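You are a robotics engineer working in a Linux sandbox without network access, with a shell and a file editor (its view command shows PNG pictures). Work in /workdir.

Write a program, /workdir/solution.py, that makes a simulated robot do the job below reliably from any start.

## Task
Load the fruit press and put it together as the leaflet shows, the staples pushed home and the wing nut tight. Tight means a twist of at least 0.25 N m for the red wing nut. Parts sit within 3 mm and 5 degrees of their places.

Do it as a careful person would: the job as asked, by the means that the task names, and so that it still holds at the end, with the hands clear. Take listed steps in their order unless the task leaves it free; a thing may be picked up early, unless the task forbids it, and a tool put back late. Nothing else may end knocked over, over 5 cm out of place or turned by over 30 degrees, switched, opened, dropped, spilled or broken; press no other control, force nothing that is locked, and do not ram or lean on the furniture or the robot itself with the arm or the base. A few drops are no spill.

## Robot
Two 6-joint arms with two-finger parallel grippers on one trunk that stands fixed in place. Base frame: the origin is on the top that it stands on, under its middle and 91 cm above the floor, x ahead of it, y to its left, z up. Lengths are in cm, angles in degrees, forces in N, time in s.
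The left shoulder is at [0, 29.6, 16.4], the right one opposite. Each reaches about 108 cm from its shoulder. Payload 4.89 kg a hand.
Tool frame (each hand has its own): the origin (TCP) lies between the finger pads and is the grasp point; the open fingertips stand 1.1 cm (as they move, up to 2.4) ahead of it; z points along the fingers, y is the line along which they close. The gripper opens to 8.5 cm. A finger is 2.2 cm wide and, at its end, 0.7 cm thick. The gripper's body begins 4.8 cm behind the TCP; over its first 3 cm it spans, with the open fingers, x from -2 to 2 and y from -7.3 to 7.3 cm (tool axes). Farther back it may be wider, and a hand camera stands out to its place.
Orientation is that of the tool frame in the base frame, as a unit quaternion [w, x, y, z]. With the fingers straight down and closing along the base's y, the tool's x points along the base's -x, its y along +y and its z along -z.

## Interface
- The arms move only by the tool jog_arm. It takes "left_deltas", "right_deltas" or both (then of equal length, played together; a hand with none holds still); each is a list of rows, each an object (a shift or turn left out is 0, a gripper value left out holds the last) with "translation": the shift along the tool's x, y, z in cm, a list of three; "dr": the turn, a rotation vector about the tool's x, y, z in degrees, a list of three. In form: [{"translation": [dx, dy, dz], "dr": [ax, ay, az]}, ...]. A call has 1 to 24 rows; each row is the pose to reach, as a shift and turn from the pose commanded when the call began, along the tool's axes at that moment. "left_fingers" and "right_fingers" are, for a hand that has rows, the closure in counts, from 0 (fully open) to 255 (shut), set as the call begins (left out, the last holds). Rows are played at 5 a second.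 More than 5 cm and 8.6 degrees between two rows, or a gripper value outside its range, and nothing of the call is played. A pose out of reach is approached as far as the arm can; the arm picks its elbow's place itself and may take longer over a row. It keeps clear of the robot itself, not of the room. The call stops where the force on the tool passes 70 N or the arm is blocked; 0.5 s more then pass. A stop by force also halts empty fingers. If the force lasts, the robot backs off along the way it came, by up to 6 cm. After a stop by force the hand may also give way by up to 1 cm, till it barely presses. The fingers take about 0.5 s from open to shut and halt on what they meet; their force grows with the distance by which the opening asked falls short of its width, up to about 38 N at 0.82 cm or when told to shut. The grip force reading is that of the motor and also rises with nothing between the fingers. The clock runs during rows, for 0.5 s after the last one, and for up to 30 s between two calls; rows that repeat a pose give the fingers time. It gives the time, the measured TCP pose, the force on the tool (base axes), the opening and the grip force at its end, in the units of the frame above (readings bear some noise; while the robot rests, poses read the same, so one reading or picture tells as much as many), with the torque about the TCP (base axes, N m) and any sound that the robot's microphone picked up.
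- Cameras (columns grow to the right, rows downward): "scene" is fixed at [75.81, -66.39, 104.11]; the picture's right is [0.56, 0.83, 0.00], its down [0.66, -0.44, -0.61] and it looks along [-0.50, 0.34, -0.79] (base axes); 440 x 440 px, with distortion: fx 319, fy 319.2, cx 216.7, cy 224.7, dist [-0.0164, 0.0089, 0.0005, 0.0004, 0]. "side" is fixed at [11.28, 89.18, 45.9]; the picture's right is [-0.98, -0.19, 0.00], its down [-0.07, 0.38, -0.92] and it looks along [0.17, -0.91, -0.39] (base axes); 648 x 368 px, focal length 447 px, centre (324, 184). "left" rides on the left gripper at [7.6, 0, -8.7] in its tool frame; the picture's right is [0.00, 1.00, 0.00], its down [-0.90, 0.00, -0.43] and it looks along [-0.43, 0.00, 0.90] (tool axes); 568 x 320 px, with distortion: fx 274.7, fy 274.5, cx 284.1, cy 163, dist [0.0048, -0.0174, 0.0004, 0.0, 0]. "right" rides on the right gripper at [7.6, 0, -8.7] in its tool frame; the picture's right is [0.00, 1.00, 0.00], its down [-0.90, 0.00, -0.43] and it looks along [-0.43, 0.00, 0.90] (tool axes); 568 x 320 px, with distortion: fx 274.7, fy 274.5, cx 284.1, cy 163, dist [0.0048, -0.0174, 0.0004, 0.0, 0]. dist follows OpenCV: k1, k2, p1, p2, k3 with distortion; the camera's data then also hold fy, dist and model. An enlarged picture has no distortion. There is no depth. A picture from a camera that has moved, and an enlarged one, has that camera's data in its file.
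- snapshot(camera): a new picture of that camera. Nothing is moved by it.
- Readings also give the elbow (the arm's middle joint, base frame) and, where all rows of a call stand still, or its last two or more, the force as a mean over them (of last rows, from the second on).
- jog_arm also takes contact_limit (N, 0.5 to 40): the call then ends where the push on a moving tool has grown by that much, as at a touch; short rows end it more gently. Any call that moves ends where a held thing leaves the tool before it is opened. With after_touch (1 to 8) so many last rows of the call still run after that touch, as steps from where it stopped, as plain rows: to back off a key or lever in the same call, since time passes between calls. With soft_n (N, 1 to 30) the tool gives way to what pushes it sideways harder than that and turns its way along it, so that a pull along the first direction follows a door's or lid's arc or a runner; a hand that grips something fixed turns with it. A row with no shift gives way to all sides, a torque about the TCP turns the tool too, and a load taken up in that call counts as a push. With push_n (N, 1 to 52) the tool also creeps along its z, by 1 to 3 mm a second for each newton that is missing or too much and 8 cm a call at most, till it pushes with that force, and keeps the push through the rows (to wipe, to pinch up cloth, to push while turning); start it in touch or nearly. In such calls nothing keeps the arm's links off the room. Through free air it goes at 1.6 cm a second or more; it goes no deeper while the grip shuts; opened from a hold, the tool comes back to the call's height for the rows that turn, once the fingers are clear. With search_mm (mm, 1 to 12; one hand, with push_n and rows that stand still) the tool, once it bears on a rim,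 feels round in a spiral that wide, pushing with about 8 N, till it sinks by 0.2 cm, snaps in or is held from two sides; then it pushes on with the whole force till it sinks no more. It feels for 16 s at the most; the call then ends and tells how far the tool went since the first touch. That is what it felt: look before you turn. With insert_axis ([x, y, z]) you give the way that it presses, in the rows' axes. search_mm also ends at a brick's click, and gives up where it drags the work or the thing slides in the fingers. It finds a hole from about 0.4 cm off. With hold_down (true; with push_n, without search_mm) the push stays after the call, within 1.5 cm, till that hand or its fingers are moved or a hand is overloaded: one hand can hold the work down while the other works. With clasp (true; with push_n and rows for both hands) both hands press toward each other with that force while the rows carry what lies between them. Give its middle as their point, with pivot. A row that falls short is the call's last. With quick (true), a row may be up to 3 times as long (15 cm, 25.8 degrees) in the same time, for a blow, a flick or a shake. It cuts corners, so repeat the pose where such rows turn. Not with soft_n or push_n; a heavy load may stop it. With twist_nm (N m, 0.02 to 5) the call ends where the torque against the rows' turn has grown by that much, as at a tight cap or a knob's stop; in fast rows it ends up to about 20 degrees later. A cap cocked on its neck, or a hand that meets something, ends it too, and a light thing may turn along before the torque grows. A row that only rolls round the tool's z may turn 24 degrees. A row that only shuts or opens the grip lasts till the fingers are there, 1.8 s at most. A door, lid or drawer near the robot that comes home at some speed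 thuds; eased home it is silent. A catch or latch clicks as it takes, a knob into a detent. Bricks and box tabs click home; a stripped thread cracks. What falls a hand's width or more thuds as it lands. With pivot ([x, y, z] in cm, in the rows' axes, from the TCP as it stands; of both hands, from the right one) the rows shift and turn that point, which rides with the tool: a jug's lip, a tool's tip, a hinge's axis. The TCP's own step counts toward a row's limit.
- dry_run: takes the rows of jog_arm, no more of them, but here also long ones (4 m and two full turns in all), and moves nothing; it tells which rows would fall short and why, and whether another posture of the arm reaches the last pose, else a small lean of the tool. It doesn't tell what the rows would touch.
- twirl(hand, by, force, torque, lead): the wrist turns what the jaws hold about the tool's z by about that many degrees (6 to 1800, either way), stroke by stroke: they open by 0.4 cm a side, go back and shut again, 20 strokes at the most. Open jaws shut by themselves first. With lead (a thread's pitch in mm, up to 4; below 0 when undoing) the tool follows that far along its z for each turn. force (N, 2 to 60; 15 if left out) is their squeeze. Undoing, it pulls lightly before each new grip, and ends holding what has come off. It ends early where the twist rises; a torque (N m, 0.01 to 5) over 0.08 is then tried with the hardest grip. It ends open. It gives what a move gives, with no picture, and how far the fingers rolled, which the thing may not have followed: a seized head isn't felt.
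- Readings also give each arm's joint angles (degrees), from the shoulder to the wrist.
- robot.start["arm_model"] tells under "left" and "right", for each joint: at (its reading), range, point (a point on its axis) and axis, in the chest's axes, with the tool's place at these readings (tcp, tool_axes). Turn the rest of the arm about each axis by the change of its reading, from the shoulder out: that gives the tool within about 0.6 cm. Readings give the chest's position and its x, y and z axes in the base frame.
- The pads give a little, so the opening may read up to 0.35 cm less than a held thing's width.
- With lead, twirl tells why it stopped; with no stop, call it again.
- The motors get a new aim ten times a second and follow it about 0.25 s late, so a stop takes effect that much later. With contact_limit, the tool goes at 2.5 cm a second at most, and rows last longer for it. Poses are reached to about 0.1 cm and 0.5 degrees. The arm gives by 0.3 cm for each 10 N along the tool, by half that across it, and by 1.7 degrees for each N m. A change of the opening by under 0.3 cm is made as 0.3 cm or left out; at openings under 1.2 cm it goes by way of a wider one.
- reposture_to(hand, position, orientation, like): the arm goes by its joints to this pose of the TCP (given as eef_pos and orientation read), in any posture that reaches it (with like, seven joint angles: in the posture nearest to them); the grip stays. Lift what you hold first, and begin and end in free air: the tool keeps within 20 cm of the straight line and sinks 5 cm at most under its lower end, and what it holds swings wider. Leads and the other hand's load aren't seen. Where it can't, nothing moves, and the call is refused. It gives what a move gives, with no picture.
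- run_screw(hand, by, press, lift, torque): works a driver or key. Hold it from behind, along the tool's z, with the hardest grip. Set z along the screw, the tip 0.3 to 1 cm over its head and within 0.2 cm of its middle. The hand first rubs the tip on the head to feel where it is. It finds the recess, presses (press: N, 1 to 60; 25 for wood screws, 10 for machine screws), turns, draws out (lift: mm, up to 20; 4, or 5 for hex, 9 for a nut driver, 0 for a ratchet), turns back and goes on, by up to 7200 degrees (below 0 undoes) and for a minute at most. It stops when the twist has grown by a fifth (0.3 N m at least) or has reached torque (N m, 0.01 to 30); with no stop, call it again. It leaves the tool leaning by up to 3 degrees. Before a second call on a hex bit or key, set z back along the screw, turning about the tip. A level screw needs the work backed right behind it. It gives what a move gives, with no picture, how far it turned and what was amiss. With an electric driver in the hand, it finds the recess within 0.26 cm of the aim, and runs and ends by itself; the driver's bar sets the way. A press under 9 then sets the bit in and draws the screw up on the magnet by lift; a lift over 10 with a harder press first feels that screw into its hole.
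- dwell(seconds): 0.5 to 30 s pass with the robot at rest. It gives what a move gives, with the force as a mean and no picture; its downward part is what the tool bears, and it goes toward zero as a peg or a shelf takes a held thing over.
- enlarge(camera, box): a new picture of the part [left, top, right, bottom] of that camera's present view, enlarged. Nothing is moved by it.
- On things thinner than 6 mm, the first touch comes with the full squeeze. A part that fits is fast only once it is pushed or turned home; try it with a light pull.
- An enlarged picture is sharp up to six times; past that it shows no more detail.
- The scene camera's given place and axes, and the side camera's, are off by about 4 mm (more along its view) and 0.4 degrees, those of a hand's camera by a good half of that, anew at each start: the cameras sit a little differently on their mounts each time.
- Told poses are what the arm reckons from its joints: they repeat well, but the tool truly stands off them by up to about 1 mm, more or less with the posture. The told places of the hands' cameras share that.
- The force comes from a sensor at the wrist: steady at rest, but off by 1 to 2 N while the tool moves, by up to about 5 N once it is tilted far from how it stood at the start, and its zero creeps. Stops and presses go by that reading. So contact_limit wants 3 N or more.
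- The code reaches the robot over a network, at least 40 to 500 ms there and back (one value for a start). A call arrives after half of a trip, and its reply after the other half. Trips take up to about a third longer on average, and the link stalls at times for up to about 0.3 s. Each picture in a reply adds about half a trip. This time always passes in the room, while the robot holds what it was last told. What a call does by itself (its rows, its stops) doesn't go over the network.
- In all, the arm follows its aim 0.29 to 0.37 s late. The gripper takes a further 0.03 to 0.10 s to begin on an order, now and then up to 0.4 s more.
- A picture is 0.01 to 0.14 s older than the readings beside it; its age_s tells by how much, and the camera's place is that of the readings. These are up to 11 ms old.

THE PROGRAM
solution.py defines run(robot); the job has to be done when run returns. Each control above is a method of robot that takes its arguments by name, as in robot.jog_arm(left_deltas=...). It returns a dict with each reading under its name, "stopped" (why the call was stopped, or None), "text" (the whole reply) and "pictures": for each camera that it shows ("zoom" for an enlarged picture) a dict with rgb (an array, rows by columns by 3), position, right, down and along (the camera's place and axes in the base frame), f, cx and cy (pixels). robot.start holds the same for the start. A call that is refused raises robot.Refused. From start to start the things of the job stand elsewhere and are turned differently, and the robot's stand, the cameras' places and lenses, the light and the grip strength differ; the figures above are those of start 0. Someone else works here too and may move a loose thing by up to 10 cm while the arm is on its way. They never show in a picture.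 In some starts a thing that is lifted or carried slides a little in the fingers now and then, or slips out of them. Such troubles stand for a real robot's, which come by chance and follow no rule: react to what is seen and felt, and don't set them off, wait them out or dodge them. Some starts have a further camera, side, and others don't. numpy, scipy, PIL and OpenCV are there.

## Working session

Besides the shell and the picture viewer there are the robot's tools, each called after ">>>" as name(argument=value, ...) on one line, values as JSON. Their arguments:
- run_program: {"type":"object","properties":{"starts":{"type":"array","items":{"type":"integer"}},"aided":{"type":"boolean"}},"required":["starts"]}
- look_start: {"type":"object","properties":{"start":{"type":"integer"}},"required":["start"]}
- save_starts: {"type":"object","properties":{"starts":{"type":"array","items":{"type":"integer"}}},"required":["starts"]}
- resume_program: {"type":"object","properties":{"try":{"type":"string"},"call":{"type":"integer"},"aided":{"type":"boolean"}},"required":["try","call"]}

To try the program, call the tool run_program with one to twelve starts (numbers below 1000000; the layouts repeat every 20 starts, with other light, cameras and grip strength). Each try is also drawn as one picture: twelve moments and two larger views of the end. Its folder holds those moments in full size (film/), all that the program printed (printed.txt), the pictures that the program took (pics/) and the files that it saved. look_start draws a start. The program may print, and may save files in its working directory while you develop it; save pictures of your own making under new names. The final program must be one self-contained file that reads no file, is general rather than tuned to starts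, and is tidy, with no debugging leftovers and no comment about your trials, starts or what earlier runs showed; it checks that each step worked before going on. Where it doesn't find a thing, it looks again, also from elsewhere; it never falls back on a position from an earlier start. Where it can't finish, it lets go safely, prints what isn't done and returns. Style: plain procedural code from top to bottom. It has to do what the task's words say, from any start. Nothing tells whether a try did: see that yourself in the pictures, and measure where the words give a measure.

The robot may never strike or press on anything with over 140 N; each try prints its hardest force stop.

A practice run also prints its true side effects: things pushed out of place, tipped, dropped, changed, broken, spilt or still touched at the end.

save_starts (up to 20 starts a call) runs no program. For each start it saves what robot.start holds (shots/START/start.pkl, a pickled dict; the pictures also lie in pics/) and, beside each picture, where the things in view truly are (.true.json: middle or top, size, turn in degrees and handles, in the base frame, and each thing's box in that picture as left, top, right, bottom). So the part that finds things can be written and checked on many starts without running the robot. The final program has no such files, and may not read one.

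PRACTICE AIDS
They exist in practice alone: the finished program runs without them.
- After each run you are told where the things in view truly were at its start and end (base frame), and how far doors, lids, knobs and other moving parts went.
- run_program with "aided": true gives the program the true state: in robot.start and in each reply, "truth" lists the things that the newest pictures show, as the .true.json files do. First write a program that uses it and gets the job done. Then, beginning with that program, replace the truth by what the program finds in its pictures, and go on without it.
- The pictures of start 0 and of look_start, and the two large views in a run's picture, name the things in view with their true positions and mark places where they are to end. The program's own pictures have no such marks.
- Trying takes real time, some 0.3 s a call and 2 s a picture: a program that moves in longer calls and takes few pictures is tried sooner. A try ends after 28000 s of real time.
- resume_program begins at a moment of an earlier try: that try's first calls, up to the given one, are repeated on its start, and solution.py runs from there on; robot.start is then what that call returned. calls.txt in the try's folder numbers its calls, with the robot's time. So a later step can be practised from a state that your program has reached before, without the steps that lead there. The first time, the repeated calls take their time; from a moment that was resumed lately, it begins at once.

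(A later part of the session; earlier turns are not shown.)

```bash
cd /workdir; cat src/10_geometry.py src/20_shapes.py src/30_robot.py
```

```text
"""Loads the fruit press and puts it together in the order of its leaflet.

Lengths are in cm, angles in degrees, forces in N; poses are 4 x 4 matrices in the base frame.
The press frame has its origin under the spindle, x along the basket's seam and the spout at -y.
"""
import cv2
import numpy as np
from numpy.linalg import inv, norm
from scipy.spatial.transform import Rotation


# ---------------------------------------------------------------- poses

def frame(axes=np.eye(3), origin=(0, 0, 0)):
    pose = np.eye(4)
    pose[:3, :3], pose[:3, 3] = axes, origin
    return pose


def shift(x=0.0, y=0.0, z=0.0):
    return frame(origin=(x, y, z))


def turn(x=0.0, y=0.0, z=0.0):
    """The pose that is turned by this rotation vector."""
    return frame(cv2.Rodrigues(np.radians([x, y, z]).astype(float))[0])


def rotation_vector(pose):
    return Rotation.from_matrix(pose[:3, :3]).as_rotvec(degrees=True)


def moved(pose, points):
    return np.asarray(points, float) @ pose[:3, :3].T + pose[:3, 3]


def unit(vectors):
    return vectors / (norm(vectors, axis=-1, keepdims=True) + 1e-9)


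def yaw_of(pose):
    return np.degrees(np.arctan2(pose[1, 0] - pose[0, 1], pose[0, 0] + pose[1, 1]))


def tilt_of(pose):
    return np.degrees(np.arccos(np.clip(pose[2, 2], -1, 1)))


def wrapped(angle, period=360.0):
    return (angle + period / 2) % period - period / 2


def turned_about(pose, point, vector):
    """The pose after a turn by a rotation vector (base axes) about a point."""
    return shift(*point) @ turn(*vector) @ shift(*-np.asarray(point)) @ pose


# ---------------------------------------------------------------- shapes
# A shape holds convex solids (rows of face planes) and samples of its edges (rows of point,
# direction, the normals of both faces, 1 where the edge shows only as an outline, and its rounding).

def arc(radius, first=0.0, last=360.0, count=24, centre=(0, 0)):
    angles = np.radians(np.linspace(first, last, count, endpoint=last - first != 360))
    return np.c_[np.cos(angles), np.sin(angles)] * radius + centre


def rectangle(x0, x1, y0, y1):
    return np.array([[x0, y0], [x1, y0], [x1, y1], [x0, y1]], float)


def segment(radius, flat, count=13):
    angle = np.degrees(np.arcsin(flat / radius))
    return arc(radius, angle, 180 - angle, count)


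def side_normals(outline):
    along = unit(np.roll(outline, -1, axis=0) - outline)
    return np.c_[along[:, 1], -along[:, 0], np.zeros(len(outline))]


def solid(outline, low, high):
    normals = side_normals(outline)
    sides = np.c_[normals, -(normals[:, :2] * outline).sum(1)]
    return np.vstack([sides, [0, 0, 1, -high], [0, 0, -1, low]])


def edge(start, end, first, second, outline_only=0, spacing=0.4):
    start, end = np.array(start, float), np.array(end, float)
    count = max(1, int(round(norm(end - start) / spacing)))
    points = start + (end - start) * ((np.arange(count) + 0.5) / count)[:, None]
    return np.c_[points, np.tile(np.r_[unit(end - start), first, second, outline_only, 0], (count, 1))]


def rim(outline, height, facing=1, closed=True, spacing=0.4):
    """The edges of an outline at one height, between a level face and the sides."""
    pairs = zip(outline, np.roll(outline, -1, axis=0), side_normals(outline))
    rows = [edge([*a, height], [*b, height], (0, 0, facing), n, 0, spacing) for a, b, n in pairs]
    return np.vstack(rows if closed else rows[:-1])


def uprights(outline, low, high, spacing=0.4):
    normals = side_normals(outline)
    corners = zip(outline, np.roll(normals, 1, axis=0), normals)
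    return np.vstack([edge([*p, low], [*p, high], a, b, a @ b > 0.8, spacing) for p, a, b in corners])


def prism(outline, low, high, spacing=0.4):
    edges = [rim(outline, high, 1, True, spacing), rim(outline, low, -1, True, spacing), uprights(outline, low, high, spacing)]
    return {'solids': [solid(outline, low, high)], 'edges': np.vstack(edges)}


def rounded(shape, radius):
    shape['edges'][:, 13] = radius
    shape['edges'][:, 12] = np.maximum(shape['edges'][:, 12], radius > 0.15)
    return shape


def marks(*edges):
    return {'solids': [], 'edges': np.vstack(edges)}


def bulk(*solids):
    return {'solids': list(solids), 'edges': np.zeros((0, 14))}


def hole(radius, height, centre=(0, 0), count=16):
    edges = rim(arc(radius, count=count, centre=centre), height, spacing=0.3)
    edges[:, 9:12] = (0, 0, 1)
    return marks(edges)


def placed(pose, shape):
    edges = shape['edges'].copy()
    edges[:, :3] = moved(pose, edges[:, :3])
    for column in (3, 6, 9):
        edges[:, column:column + 3] = edges[:, column:column + 3] @ pose[:3, :3].T
    return {'solids': [planes @ inv(pose) for planes in shape['solids']], 'edges': edges}


def depth_outside(planes, points):
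    """How far the points are outside a convex solid at least; negative inside it."""
    return (points @ planes[:, :3].T + planes[:, 3]).max(-1)


def joined(*shapes):
    """One shape from several, without the edges that are buried in it."""
    solids = [planes for shape in shapes for planes in shape['solids']]
    edges = np.vstack([shape['edges'] for shape in shapes])
    for planes in solids:
        edges = edges[depth_outside(planes, edges[:, :3]) > -0.08]
    low, high = edges[:, :3].min(0), edges[:, :3].max(0)
    return {'solids': solids, 'edges': edges, 'middle': (low + high) / 2, 'reach': norm(high - low) / 2}


def slab(length, width, corner):
    """The outline of a rectangle with round corners."""
    x, y = length / 2 - corner, width / 2 - corner
    return np.vstack([arc(corner, 90 * i, 90 * i + 90, 3, centre) for i, centre in enumerate([(x, y), (-x, y), (-x, -y), (x, -y)])])


FLOOR, SPINDLE_TOP, SPINDLE_RADIUS = 4.0, 19.0, 0.8
PAN_RADIUS, PAN_RIM = 10.83, 5.52
WALL_INNER, WALL_OUTER, WALL_TOP = 6.23, 6.91, 8.5
LUG_X, LUG_Y, LUG_TOP = 8.2, 1.1, 7.47
PIN_LENGTH = 2.2
BOARD_TOP = 1.2
ACROSS_X = frame([[0, 0, 1], [1, 0, 0], [0, 1, 0]])


def pan_shape():
    outer, inner = arc(PAN_RADIUS + 0.02, count=48), arc(PAN_RADIUS - 0.5, count=48)
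    ring = [hole(radius, FLOOR + 0.38, count=48) for radius in (7.21, 7.65)]
    wall = [solid(np.vstack([arc(PAN_RADIUS, a, a + 22.5, 2), arc(PAN_RADIUS - 0.4, a, a + 22.5, 2)[::-1]]), FLOOR, PAN_RIM)
            for a in np.arange(0, 360, 22.5)]
    tabs = [marks(rim(rectangle(a, b, -0.13, 0.13), FLOOR + 0.4, spacing=0.15)) for a, b in ((6.0, 7.2), (-7.2, -6.0))]
    spout = [edge((x, -11.2, 3.6), (x, -12.8, 3.6), (0, 0, 1), (0, 0, 1), 0, 0.2) for x in (-0.55, 0.55)]
    spindle = arc(SPINDLE_RADIUS + 0.015, count=16)
    return joined(bulk(solid(arc(PAN_RADIUS, count=16), 0, FLOOR), *wall, solid(rectangle(-0.6, 0.6, -13.3, -10), 1.5, 3.6)),
                  marks(rim(outer, PAN_RIM, spacing=0.7), rim(inner, PAN_RIM, spacing=0.7), *spout), *ring, *tabs,
                  bulk(solid(spindle, FLOOR, SPINDLE_TOP - 0.15)), marks(uprights(spindle, FLOOR + 0.5, SPINDLE_TOP - 0.3, 0.5)),
                  hole(0.63, SPINDLE_TOP), marks(edge((-1, 0, 0), (1, 0, 0), (0, 0, -1), (0, 0, -1))))


def half_shape():
    inner, outer, hoop = segment(WALL_INNER + 0.02, 0.35, 17), segment(WALL_OUTER + 0.02, 0.37, 17), segment(7.08, 0.4, 17)
    wall = np.vstack([outer, inner[::-1]])
    staves = [solid(np.array([hoop[i], hoop[i + 2], inner[i + 2], inner[i]]), 0, WALL_TOP) for i in range(0, 16, 2)]
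    hoops = np.vstack([rim(hoop, height, closed=False, spacing=0.6) for height in (1.48, 3.05, 6.0, 7.55)])
    hoops[:, 6:9] = hoops[:, 9:12]
    gaps = []
    for i in range(2, 16, 2):
        inward = np.r_[-unit(inner[i]), 0]
        gaps += [edge([*inner[i], WALL_TOP], [*outer[i], WALL_TOP], (0, 0, 1), (0, 0, 1), 0, 0.3),
                 edge([*inner[i], 0.3], [*inner[i], WALL_TOP - 0.3], inward, inward, 0, 1.0)]
    lugs = []
    for x in (-LUG_X, LUG_X):
        lugs += [prism(arc(0.75, count=16, centre=(x, LUG_Y)), 5.93, LUG_TOP), hole(0.35, LUG_TOP, (x, LUG_Y), 10)]
    return joined(bulk(*staves), marks(rim(wall, WALL_TOP), rim(wall, 0, -1), uprights(wall, 0, WALL_TOP), hoops, *gaps), *lugs)


def leaflet_shape():
    profile = np.array([[-9.65, 0], [9.65, 0], [9.65, 26.5]])
    return joined(placed(ACROSS_X, prism(profile, -21, 21, 1.0)))


SHAPES = {
    'pan': pan_shape(),
    'bag': joined(rounded(prism(segment(5.74, 1.02), 0, 5.18), 0.14)),
    'half': half_shape(),
    'staple': joined(rounded(prism(rectangle(-0.5, 0.5, -1.8, 1.8), PIN_LENGTH, 4.8, 0.2), 0.28),
                     *[prism(arc(0.3, count=12, centre=(0, y)), 0, PIN_LENGTH, 0.25) for y in (-LUG_Y, LUG_Y)]),
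    'moon': joined(prism(segment(6.02, 0.91), 0, 1.17), rounded(prism(rectangle(-4.02, 4.02, 2.5, 3.84), 1.17, 2.77), 0.1)),
    'block': joined(rounded(prism(rectangle(-1.1, 1.1, -4.3, 4.3), 0, 2.4), 0.14)),
    'plate': joined(prism(arc(4.34, count=32), 0, 0.8), prism(arc(1.73), 0.8, 2.38), hole(0.87, 2.38)),
    'washer': joined(prism(arc(1.83), 0, 0.39), hole(0.89, 0.39)),
    'nut': joined(prism(arc(1.83, count=8), 0, 2.98), hole(0.83, 2.98, count=12),
                  *[rounded(prism(rectangle(x, x + 3.3, -0.7, 0.7), 1.2, 2.98), 0.4) for x in (1.5, -4.8)]),
    'board': joined(prism(slab(27, 29, 1.3), 0, BOARD_TOP, 0.8)),
    'holder': joined(prism(rectangle(-2.1, 2.1, -2.5, 2.5), -0.4, PIN_LENGTH, 0.8)),
    'leaflet': leaflet_shape(),
    'unseen': joined(prism(rectangle(14, 90, -70, 70), 0, 20, 50), prism(rectangle(56, 90, -32, 32), 20, 29, 50)),
}

# ---------------------------------------------------------------- the robot's body

SIDE = {'left': -1, 'right': 1}
OTHER = {'left': 'right', 'right': 'left'}
SHOULDER = {}
JOINT_RANGE = np.array([[-168, -90, 12, -62, 20, -172], [168, 108, 161, 268, 160, 172]])
ELBOW_FOLDED = 158.3
OPEN = 8.53
DOWN = turn(y=180)
CAMERA = frame(np.array([[0, 1, 0], [-0.9028, 0, -0.43], [-0.43, 0, 0.9028]]).T, (7.6, 0, -8.68))
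POLE = joined(prism(arc(4.6, count=10), 0, 7.5, 1.5), prism(rectangle(-8, 8.2, -2.8, 2.8), 7, 10.5, 1.0),
              placed(shift(0, 0, 9) @ turn(y=-17), prism(arc(2.6, count=8), 0, 70, 2.0)))
COLLAR_RADIUS = 10.0
COLLAR = joined(prism(arc(COLLAR_RADIUS, count=20), 3.3, 6.3, 1.0))
GRIPPERS = {}


def joints_for(hand, tool):
    """The joint angles that give this pose with the elbow up, or None."""
    side, pointing = SIDE[hand], tool[:3, 2]
    wrist = tool[:3, 3] - 24.2 * pointing - SHOULDER[hand]
    if np.hypot(*wrist[:2]) < 15:
        return None
    heading = np.arctan2(wrist[1], wrist[0]) - np.arcsin(side * 13.4 / np.hypot(*wrist[:2]))
    ahead, leftward = np.array([np.cos(heading), np.sin(heading), 0]), np.array([-np.sin(heading), np.cos(heading), 0])
    link = unit(np.cross(pointing, leftward))
    out, up = (wrist - 10 * link) @ ahead, wrist[2] - 10 * link[2]
    cosine = (out ** 2 + up ** 2 - 42.5 ** 2 - 39.2 ** 2) / (2 * 42.5 * 39.2)
    if abs(cosine) > 1:
        return None
    elbow = np.arccos(cosine)
    lift = np.arctan2(out, up) - np.arctan2(39.2 * np.sin(elbow), 42.5 + 39.2 * cosine)
    return np.degrees([side * heading, lift, elbow, lift + elbow + np.pi / 2 - np.arctan2(link @ ahead, link[2]),
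                       np.pi / 2 - side * np.arcsin(pointing @ leftward),
                       -side * np.arctan2(-link @ tool[:3, 1], -link @ tool[:3, 0])])


def allowed(joints, spare=0):
    return joints is not None and (joints > JOINT_RANGE[0] + spare).all() and (joints < JOINT_RANGE[1] - spare).all()


def link_poses(hand, joints):
    side = SIDE[hand]
    column = shift(*SHOULDER[hand]) @ turn(z=side * joints[0])
    upper = column @ turn(y=joints[1])
    fore = upper @ shift(z=42.5) @ turn(y=joints[2])
    wrist = fore @ shift(z=39.2) @ turn(y=-joints[3])
    tool = wrist @ shift(10, 13.4 * side) @ turn(x=side * (90 - joints[4])) @ shift(z=-24.2) @ turn(z=-side * joints[5]) @ DOWN
    return column, upper, fore, wrist, tool


def arm_balls(hand, joints):
    """Balls (x, y, z, radius) that fill the arm: its base and upper arm, its forearm, and its wrist."""
    side = SIDE[hand]
    column, upper, fore, wrist, tool = link_poses(hand, joints)

    def balls(pose, radius, points):
        return np.c_[moved(pose, points), np.full(len(points), radius)]

    inner = [balls(column, 7.6, [(0, 0, -16)]), balls(column, 6.2, [(0, 0, -10), (0, 0, -6), (0, 0, -2), (0, 0, 2)]),
             balls(upper, 6.3, [(0, side * y, z) for y in (7, 11, 15) for z in (0, 42.5)]),
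             balls(upper, 5.4, [(0, side * 13.8, z) for z in np.arange(4, 41, 4)])]
    middle = [balls(fore, 6.0, [(0, side, 0)]), balls(fore, 4.2, [(0, side * 0.7, z) for z in np.arange(4, 40, 3.5)])]
    outer = [balls(wrist, 4.3, [(0, -side, 0), (0, side * 6, 0), (-1, side * 13.4, 0), (4, side * 13.4, 0)]),
             balls(tool, 4.3, [(0, 0, z) for z in (-26, -22, -18, -15)])]
    return np.vstack(inner), np.vstack(middle), np.vstack(outer)


def fingertip(gap):
    """How far the fingertips stand ahead of the TCP at this opening."""
    return np.sqrt(5.71 ** 2 - (gap / 2 - 0.5) ** 2) - 3.26


def gripper_shape(gap):
    key = round(float(min(gap, OPEN)), 1)
    if key not in GRIPPERS:
        pad, tip, angle = key / 2, fingertip(key), 0.8 * (1 - key / OPEN)
        knuckle_y, knuckle_z = 3.2 + 3.3 * np.cos(angle) + 0.37 * np.sin(angle), 3.3 * np.sin(angle) - 0.37 * np.cos(angle) - 8.4
        finger = [(pad, tip), (pad + 0.7, tip), (pad + 1.25, tip - 1.1), (pad + 1.4, tip - 3.8), (pad, tip - 3.8)]
        links = [(pad, tip - 3.9), (pad + 1.5, tip - 3.8), (pad + 3.1, tip - 4.3), (knuckle_y + 0.7, knuckle_z + 0.3),
                 (knuckle_y + 0.5, knuckle_z - 0.8), (3.2, -9.0)]
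        knee = [(pad + 0.1, tip - 4.6), (pad + 1.3, tip - 5.3), (1.9, -8.0), (0.6, -7.4)]
        pieces = [prism(rectangle(-2, 2, -2.4, 2.4), -9.8, -4.8, 0.8), prism(arc(4.0, count=12), -14.2, -9.4, 1.0),
                  prism(rectangle(-5.7, -2, -1.8, 1.8), -11.6, -7.6, 0.8)]
        for outline, width in ((finger, 1.1), (links, 1.45), (knee, 1.95)):
            for mirror in (1, -1):
                hull = cv2.convexHull(np.float32(outline) * np.float32([mirror, 1]))[:, 0].astype(float)
                pieces.append(placed(ACROSS_X, prism(hull, -width, width, 0.5)))
        GRIPPERS[key] = joined(*pieces, prism(rectangle(6.5, 10.3, -2.3, 2.3), -12.4, -7.9, 0.8))
    return GRIPPERS[key]


def distance_to(shape, pose, points, radii=0.0, limit=3.0):
    """The least distance from a shape to balls or points, counted up to a limit."""
    local, radii = moved(inv(pose), points), np.broadcast_to(radii, len(points))
    near = norm(local - shape['middle'], axis=1) < shape['reach'] + limit + radii
    if not near.any():
        return limit
    return min(limit, *[(depth_outside(planes, local[near]) - radii[near]).min() for planes in shape['solids']])


def distance_between(shape, pose, things, limit=3.0):
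    """The least distance from a shape to other things, given as pairs of shape and pose."""
    points, middle, least = moved(pose, shape['edges'][:, :3]), moved(pose, shape['middle']), limit
    for other, place in things:
        if norm(moved(place, other['middle']) - middle) < shape['reach'] + other['reach'] + least:
            least = distance_to(other, place, points, limit=least)
            least = distance_to(shape, pose, moved(place, other['edges'][:, :3]), limit=least)
    return least


def ball_distance(first, second):
    return (norm(first[:, None, :3] - second[:, :3], axis=2) - first[:, None, 3] - second[:, 3]).min()


def body_room(hand, joints, gap, other_joints, other_gap=OPEN):
    """How far this arm keeps from itself, the pole and the other arm; negative where its joints don't allow it."""
    if not allowed(joints):
        return -9.0
    inner, middle, outer = arm_balls(hand, joints)
    others, other_hand = np.vstack(arm_balls(OTHER[hand], other_joints)), (gripper_shape(other_gap), link_poses(OTHER[hand], other_joints)[4])
    moving, around, tool = np.vstack([middle, outer, inner[-10:]]), np.vstack([inner, middle, others]), link_poses(hand, joints)[4]
    return min((ELBOW_FOLDED - joints[2]) / 2, ball_distance(outer, inner), ball_distance(moving, others) - 1,
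               distance_to(*other_hand, moving[:, :3], moving[:, 3] + 1), distance_to(gripper_shape(gap), tool, around[:, :3], around[:, 3]),
               distance_between(gripper_shape(gap), tool, [other_hand]), distance_to(POLE, np.eye(4), inner[:, :3], inner[:, 3]))
```

```bash
cd /workdir; cat src/40_vision.py src/45_finding.py
```

```text
# ---------------------------------------------------------------- pictures and edge fitting

MOUNT = {'left': np.eye(4), 'right': np.eye(4)}
STEP = np.float32(1 / 4000)


def view_of(picture, hand, blockers=()):
    """A picture without distortion, with its camera; blockers are solids that may hide things in it."""
    rgb, f = picture['rgb'], float(picture['f'])
    centre = np.array([picture['cx'], picture['cy']]) - 0.5
    if 'dist' in picture:
        given = np.array([[f, 0, centre[0]], [0, picture.get('fy', f), centre[1]], [0, 0, 1]])
        wanted = np.array([[f, 0, centre[0]], [0, f, centre[1]], [0, 0, 1]])
        maps = cv2.initUndistortRectifyMap(given, np.array(picture['dist'], float), None, wanted, rgb.shape[1::-1], cv2.CV_32FC1)
        rgb = cv2.remap(rgb, *maps, cv2.INTER_CUBIC, borderMode=cv2.BORDER_REPLICATE)
    left, _, right = np.linalg.svd(np.c_[picture['right'], picture['down'], picture['along']])
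    return {'hand': hand, 'told': frame(left @ right, picture['position']), 'f': f, 'centre': centre, 'rgb': rgb,
            'slopes': {}, 'blockers': list(blockers)}


def tones_of(view, blur):
    """The picture's brightness and two colour contrasts, on a scale that shade doesn't change."""
    red, green, blue = np.moveaxis(np.log(view['rgb'].astype(np.float32) + 20), 2, 0)
    return cv2.GaussianBlur(np.dstack([(red + green + blue) / 3, 1.5 * (red - green), 1.2 * (green - blue)]), (0, 0), blur)


def camera_of(view):
    return view['told'] @ MOUNT[view['hand']]


def projected(view, points):
    local = moved(inv(camera_of(view)), points)
    depth = np.maximum(local[..., 2], 0.5)
    return local[..., :2] * (view['f'] / depth)[..., None] + view['centre'], depth


def in_picture(view, pixels, border=3):
    return ((pixels > border) & (pixels < np.array(view['rgb'].shape[1::-1]) - 1 - border)).all(-1)


def sampled(image, pixels):
    return cv2.remap(image, pixels.astype(np.float32), None, cv2.INTER_LINEAR, borderMode=cv2.BORDER_REPLICATE)


def slopes_of(view, blur):
    """The tones' slopes along columns and rows, scaled so that a sharp step reads its own height in STEP units."""
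    level = int(np.clip(round(2 * np.log2(max(blur, 1.0))), 0, 6))
    if level not in view['slopes']:
        sigma = 2 ** (level / 2)
        soft, scale = tones_of(view, sigma), 2.5 * np.hypot(sigma, 1.0) / 8 / STEP
        view['slopes'][level] = [cv2.Sobel(soft, -1, 1 - i, i, scale=scale).round().astype(np.int16) for i in (0, 1)]
    return view['slopes'][level]


def hidden(points, eye, solids):
    """Which points have one of the solids between them and the eye."""
    towards = eye - points
    starts = points + 0.2 * unit(towards)
    found = np.zeros(len(points), bool)
    for planes in solids:
        offset = starts @ planes[:, :3].T + planes[:, 3] + 0.04
        speed = towards @ planes[:, :3].T
        crossing = -offset / np.where(np.abs(speed) < 1e-9, 1e-9, speed)
        enter = np.where(speed < 0, crossing, 0).max(1)
        leave = np.where(speed >= 0, crossing, 1).min(1)
        found |= np.maximum(enter, 0) < np.minimum(leave, 1)
    return found


def facing_edges(shape, eye):
    """The edges of a shape that show from an eye, given in the shape's frame."""
    edges = shape['edges']
    towards = unit(eye - edges[:, :3])
    first, second = (edges[:, 6:9] * towards).sum(1), (edges[:, 9:12] * towards).sum(1)
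    shown = np.where(edges[:, 12] > 0, first * second < 0, np.maximum(first, second) > 0.05)
    shown &= np.abs((edges[:, 3:6] * towards).sum(1)) < 0.97
    if len(shape['solids']) > 1:
        shown[shown] = ~hidden(edges[shown, :3], eye, shape['solids'])
    corner, beside = edges[:, 6:9] + edges[:, 9:12], unit(np.cross(edges[:, 3:6], towards))
    outward = np.where((first * second < 0)[:, None], beside * np.sign((beside * corner).sum(1))[:, None], unit(corner))
    inset = corner / (1 + (edges[:, 6:9] * edges[:, 9:12]).sum(1, keepdims=True))
    return np.c_[edges[:, :3] + edges[:, 13:] * (outward - inset), edges[:, 3:]][shown]


def visible_edges(shape, pose, view, blockers):
    eye = camera_of(view)[:3, 3]
    edges = facing_edges(shape, moved(inv(pose), eye))
    points = moved(pose, edges[:, :3])
    inside = in_picture(view, projected(view, points)[0])
    edges, points = edges[inside], points[inside]
    ray = moved(pose, shape['middle']) + np.linspace(0, 1, 40)[:, None] * (eye - moved(pose, shape['middle']))
    near = [planes for planes in list(blockers) + view['blockers'] if depth_outside(planes, ray).min() < shape['reach']]
    return edges[~hidden(points, eye, near)]


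def edge_matches(view, pose, edges, span):
    """Looks across each edge sample for the picture's edge, up to span cm to either side.

    Gives the offsets (cm), their strengths (0 to 1), the points, and the direction in which each point has to move.
    """
    points = moved(pose, edges[:, :3])
    pixels, depth = projected(view, points)
    along = unit(projected(view, points + 0.05 * edges[:, 3:6] @ pose[:3, :3].T)[0] - pixels)
    across = np.c_[-along[:, 1], along[:, 0]]
    scale = view['f'] / depth
    reach = np.maximum(span * scale, 2.0)
    steps = np.linspace(-1, 1, 21)
    probes = pixels[:, None] + (reach[:, None] * steps)[..., None] * across[:, None]
    by_column, by_row = (STEP * sampled(slope, probes) for slope in slopes_of(view, 0.16 * np.median(reach)))
    rise = norm(by_column * across[:, None, :1] + by_row * across[:, None, 1:], axis=2)
    drift = norm(by_column * along[:, None, :1] + by_row * along[:, None, 1:], axis=2)
    clean = np.maximum(rise - 1.2 * drift, 0)[:, 1:-1]
    strength = clean ** 2 / (clean ** 2 + 0.09 ** 2) * ((rise[:, 1:-1] >= rise[:, :-2]) & (rise[:, 1:-1] > rise[:, 2:]))
    best = (strength * (clean + 0.1) ** 0.3 * np.exp(-1.5 * steps[1:-1] ** 2)).argmax(1)
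    rows = np.arange(len(best))
    before, peak, after = (rise[rows, best + i] for i in range(3))
    fine = np.clip(0.5 * (before - after) / np.minimum(before - 2 * peak + after, -1e-6), -0.5, 0.5)
    offset = (steps[best + 1] + 0.1 * fine) * reach / scale
    direction = np.c_[across, -(across * (pixels - view['centre'])).sum(1) / view['f']] @ camera_of(view)[:3, :3].T
    return offset, strength[rows, best], points, direction


LOOSE = np.array([3, 3, 3, 30, 30, 30.0])
LEVEL = np.array([3, 3, 0.001, 0.01, 0.01, 30.0])
SPANS = (1.0, 0.7, 0.5, 0.35, 0.25, 0.18, 0.15)


def fitted(shape, pose, views, blockers=(), slack=LOOSE, spans=SPANS, axes=np.eye(3), calibrate=False):
    """Moves a shape until its edges lie on those in the views; gives the pose and how well they agree (0 to 1).

    slack is how far it may well be off, in shifts and turns along the given axes. With calibrate, the mounts
    of the hands' cameras are fitted along with it.
    """
    hands = sorted({view['hand'] for view in views}) if calibrate else []
    slack = np.concatenate([slack] + [np.full(6, 0.5)] * len(hands))
    total = np.zeros(len(slack))
    for number, span in enumerate(spans):
        if number % 3 == 0:
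            shown = [(view, visible_edges(shape, pose, view, blockers)) for view in views]
        middle = moved(pose, shape['middle'])
        offsets, strengths, rows = [np.zeros(0)], [np.zeros(0)], [np.zeros((0, len(slack)))]
        for view, edges in shown:
            if len(edges) < 4:
                continue
            offset, strength, points, direction = edge_matches(view, pose, edges, span)
            row = np.zeros((len(offset), len(slack)))
            row[:, :6] = np.c_[direction @ axes, np.radians(np.cross(points - middle, direction) @ axes)]
            if calibrate:
                camera, column = camera_of(view), 6 + 6 * hands.index(view['hand'])
                lever = np.cross(points - camera[:3, 3], direction)
                row[:, column:column + 6] = -np.c_[direction @ camera[:3, :3], np.radians(lever @ camera[:3, :3])]
            offsets.append(offset), strengths.append(strength), rows.append(row)
        offset, strength, row = np.concatenate(offsets), np.concatenate(strengths), np.vstack(rows)
        step = np.zeros(len(slack))
        for scale in (span, 0.5 * span, 0.3 * span):
            weight = strength / (1 + ((offset - row @ step) / scale) ** 2) ** 2 / span ** 2
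            normal = row.T @ (row * weight[:, None]) + np.diag(slack ** -2.0)
            step = np.linalg.solve(normal, row.T @ (weight * offset) - total / slack ** 2)
        total += step
        pose = shift(*axes @ step[:3]) @ turned_about(pose, middle, axes @ step[3:6])
        for i, hand in enumerate(hands):
            MOUNT[hand] = MOUNT[hand] @ shift(*step[6 + 6 * i:9 + 6 * i]) @ turn(*step[9 + 6 * i:12 + 6 * i])
    agreement = strength * np.exp(-((offset - row @ step) / 0.12) ** 2)
    return pose, agreement.sum() / (len(agreement) + 15)



# ---------------------------------------------------------------- finding things in wide views

CELL, LAYER, LAYERS, BINS = 0.4, 0.6, 21, 8
CORNER, CELLS, RIM = np.array([0.0, -62.0]), (190, 310), 60

# Hue with its spread, and the range of saturation.
COLOURS = {'green': (132, 30, 0.3, 3), 'pale': (61, 15, 0.33, 0.7), 'wood': (48, 14, 0.55, 1.3), 'brown': (35, 10, 0.6, 1.4),
           'red': (8, 16, 0.9, 4), 'yellow': (72, 14, 0.7, 3), 'any': (0, 9999, -1, 9)}

# How many there are, their colour, the angle after which they repeat, how far they may lean, and how they can lie.
KINDS = {
    'pan': (1, 'green', 360, 0, [turn()]),
    'board': (2, 'any', 180, 0, [turn()]),
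    'plate': (1, 'red', 0, 30, [turn(), turn(x=180)]),
    'nut': (1, 'red', 180, 15, [turn(), turn(x=180), turn(x=90), turn(x=-90)]),
    'washer': (1, 'yellow', 0, 15, [turn()]),
    'staple': (2, 'red', 360, 0, [turn(), turn(y=90), turn(x=90), turn(x=180)]),
    'moon': (2, 'wood', 360, 30, [turn(), turn(x=180), turn(x=90)]),
    'bag': (2, 'pale', 360, 30, [turn(), turn(x=90), turn(x=-90)]),
    'half': (2, 'wood', 360, 30, [turn(), turn(x=-90), turn(x=90)]),
    'block': (2, 'brown', 180, 15, [turn(), turn(y=90), turn(x=90)]),
}


def likeness(tones, colour):
    hue, spread, low, high = COLOURS[colour]
    off = wrapped(np.degrees(np.arctan2(tones[..., 2], tones[..., 1])) - hue) / spread
    saturation = np.hypot(tones[..., 1], tones[..., 2])
    return np.clip(1 + np.minimum(saturation - low, high - saturation) / (0.25 * abs(low)), 0, 1) / (1 + off ** 4)


def cue_maps(view):
    """For each pixel: how near it is to an edge in each level direction and in any, and how like each colour it is (0 to 255)."""
    by_column, by_row = (STEP * slope for slope in slopes_of(view, 1.0))
    xx, yy, xy = (by_column ** 2).sum(2), (by_row ** 2).sum(2), (by_column * by_row).sum(2)
    rise, angle = np.hypot(xx - yy, 2 * xy) ** 0.5, np.arctan2(2 * xy, xx - yy) / 2
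    pixels = np.dstack(np.meshgrid(*map(np.arange, rise.shape[::-1])))
    across = np.dstack([np.cos(angle), np.sin(angle)])
    crest = (rise >= sampled(rise, pixels + across)) & (rise >= sampled(rise, pixels - across))
    strength = crest * rise ** 3 / (rise ** 3 + 0.11 ** 3)
    normal = np.dstack([across, -(across * (pixels - view['centre'])).sum(2) / view['f']]) @ camera_of(view)[:3, :3].T
    heading = np.degrees(np.arctan2(normal[..., 1], normal[..., 0]))
    maps = np.dstack([strength * np.clip(1.5 - np.abs(wrapped(heading - 180 * b / BINS, 180)) / 20, 0, 1) for b in range(BINS)])
    maps = cv2.GaussianBlur(cv2.dilate(maps.astype(np.float32), np.ones((3, 3))), (0, 0), 1.1)
    maps = np.maximum(maps - 0.7 * cv2.blur(maps.mean(2), (15, 15))[..., None], 0)
    tones = tones_of(view, 0.8)
    return [cv2.convertScaleAbs(cue * view['free'], alpha=255)
            for cue in (*np.moveaxis(maps, 2, 0), maps.max(2), *[likeness(tones, colour) for colour in COLOURS])]


def cue_volume(views):
    """By height, cue and place over the table: how well the views agree on that cue there (0 to 255)."""
    total = np.zeros((LAYERS, BINS + 1 + len(COLOURS), *CELLS), np.uint16)
    for view in views:
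        maps = cue_maps(view)
        lens = np.array([[view['f'], 0, view['centre'][0]], [0, view['f'], view['centre'][1]], [0, 0, 1]])
        for layer in range(LAYERS):
            warp = lens @ inv(camera_of(view))[:3] @ [[0, CELL, CORNER[0]], [CELL, 0, CORNER[1]], [0, 0, layer * LAYER], [0, 0, 1]]
            places = np.tensordot(warp, [*np.indices(CELLS)[::-1], np.ones(CELLS)], 1)
            pixels = cv2.convertMaps(*np.float32(np.clip(places[:2] / np.maximum(places[2], 1), -9, 9999)), cv2.CV_16SC2)
            weight = np.uint16(np.clip((75 - places[2]) / 25, 0, 1) * (places[2] > 5) * 16)
            for cue, sums in zip(maps, total[layer]):
                sums += weight * cv2.remap(cue, *pixels, cv2.INTER_LINEAR)
    volume = np.zeros((*total.shape[:2], CELLS[0] + 2 * RIM, CELLS[1] + 2 * RIM), np.uint8)
    for cues, sums in zip(volume, total):
        cues[:, RIM:-RIM, RIM:-RIM] = sums / (sums[-1] / np.float32(255) + 8)
    return volume


def upper_edges(shape, pose, count):
    """Some edges that show from above, and points on the faces just inside them."""
    edges = placed(pose, {'solids': [], 'edges': facing_edges(shape, moved(inv(pose), (0, 0, 200)))})['edges']
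    edges = edges[(np.maximum(edges[:, 8], edges[:, 11]) > 0.5) & (edges[:, 2] < LAYER * LAYERS)]
    edges = edges[np.linspace(0, len(edges) - 1, min(len(edges), count)).astype(int)]
    return edges, edges[:, :3] - 0.35 * unit((edges[:, 6:9] + edges[:, 9:12]) * (1, 1, 0))


def postures(kind, rest):
    """The ways in which a kind may lie so and lean, before its turn about the vertical."""
    shape, lean = SHAPES[kind], KINDS[kind][3]
    leans = [turn(*xy) for angle in range(15, lean + 1, 15) for xy in arc(angle, count=4 + angle // 5)]
    bases = {'staple': (0, BOARD_TOP, 1.6), 'washer': (0, BOARD_TOP, 2.0), 'pan': (0,), 'board': (0,)}
    for leaning, base in [(turn(), base) for base in bases.get(kind, (0, BOARD_TOP))] + [(leaning, 0) for leaning in leans]:
        pose = leaning @ rest @ shift(*-shape['middle'])
        yield shift(z=base - moved(pose, shape['edges'][:, :3])[:, 2].min()) @ pose, 1 - tilt_of(leaning) / 400


def summed(volume, points, cues):
    """For each place over the table, the mean of the cues at these points around it."""
    total = np.zeros(CELLS, np.uint16)
    cells = np.clip((points / (CELL, CELL, LAYER)).round().astype(int) + (RIM, RIM, 0), 0, (2 * RIM, 2 * RIM, LAYERS - 1))
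    for (i, j, layer), cue in zip(cells, np.broadcast_to(cues, len(cells))):
        total += volume[layer, cue, i:i + CELLS[0], j:j + CELLS[1]]
    return total.astype(np.float32) / np.float32(255 * len(cells))


def likely_poses(volume, kind, count, rest):
    """The poses at which a kind agrees best with the volume: a few for each of the best places."""
    shape, colour, poses, maps = SHAPES[kind], BINS + 1 + list(COLOURS).index(KINDS[kind][1]), [], []
    for posture, odds in postures(kind, rest):
        edges, inside = upper_edges(shape, posture, int(30 + 4 * shape['reach']))
        best, best_yaw = np.zeros(CELLS, np.float32), np.zeros(CELLS, np.float32)
        for yaw in np.arange(0, KINDS[kind][2] or 1, 9 if shape['reach'] < 12 else 3):
            bins = ((np.degrees(np.arctan2(edges[:, 3], -edges[:, 4])) + yaw) * BINS / 180).round().astype(int) % BINS
            score = summed(volume, moved(turn(z=yaw), edges[:, :3]), np.where(np.abs(edges[:, 5]) < 0.6, bins, BINS))
            score *= 0.25 + summed(volume, moved(turn(z=yaw), inside[::3]), colour)
            np.copyto(best_yaw, yaw, where=score > best)
            np.maximum(best, score, out=best)
        poses.append((posture, best_yaw))
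        maps.append(best * odds)
    maps, found = np.array(maps), []
    overall = maps.max(0)
    for _ in range(count):
        i, j = np.unravel_index(overall.argmax(), CELLS)
        first = np.maximum((i - 5, j - 5), 0)
        around, group = maps[:, first[0]:i + 6, first[1]:j + 6], []
        for number in np.argsort(-around.max((1, 2)))[:3]:
            cell = first + np.unravel_index(around[number].argmax(), around.shape[1:])
            group.append(shift(*CORNER + cell * CELL) @ turn(z=poses[number][1][tuple(cell)]) @ poses[number][0])
        found.append(group)
        overall[max(i - 7, 0):i + 8, max(j - 7, 0):j + 8] = 0
    return found
```

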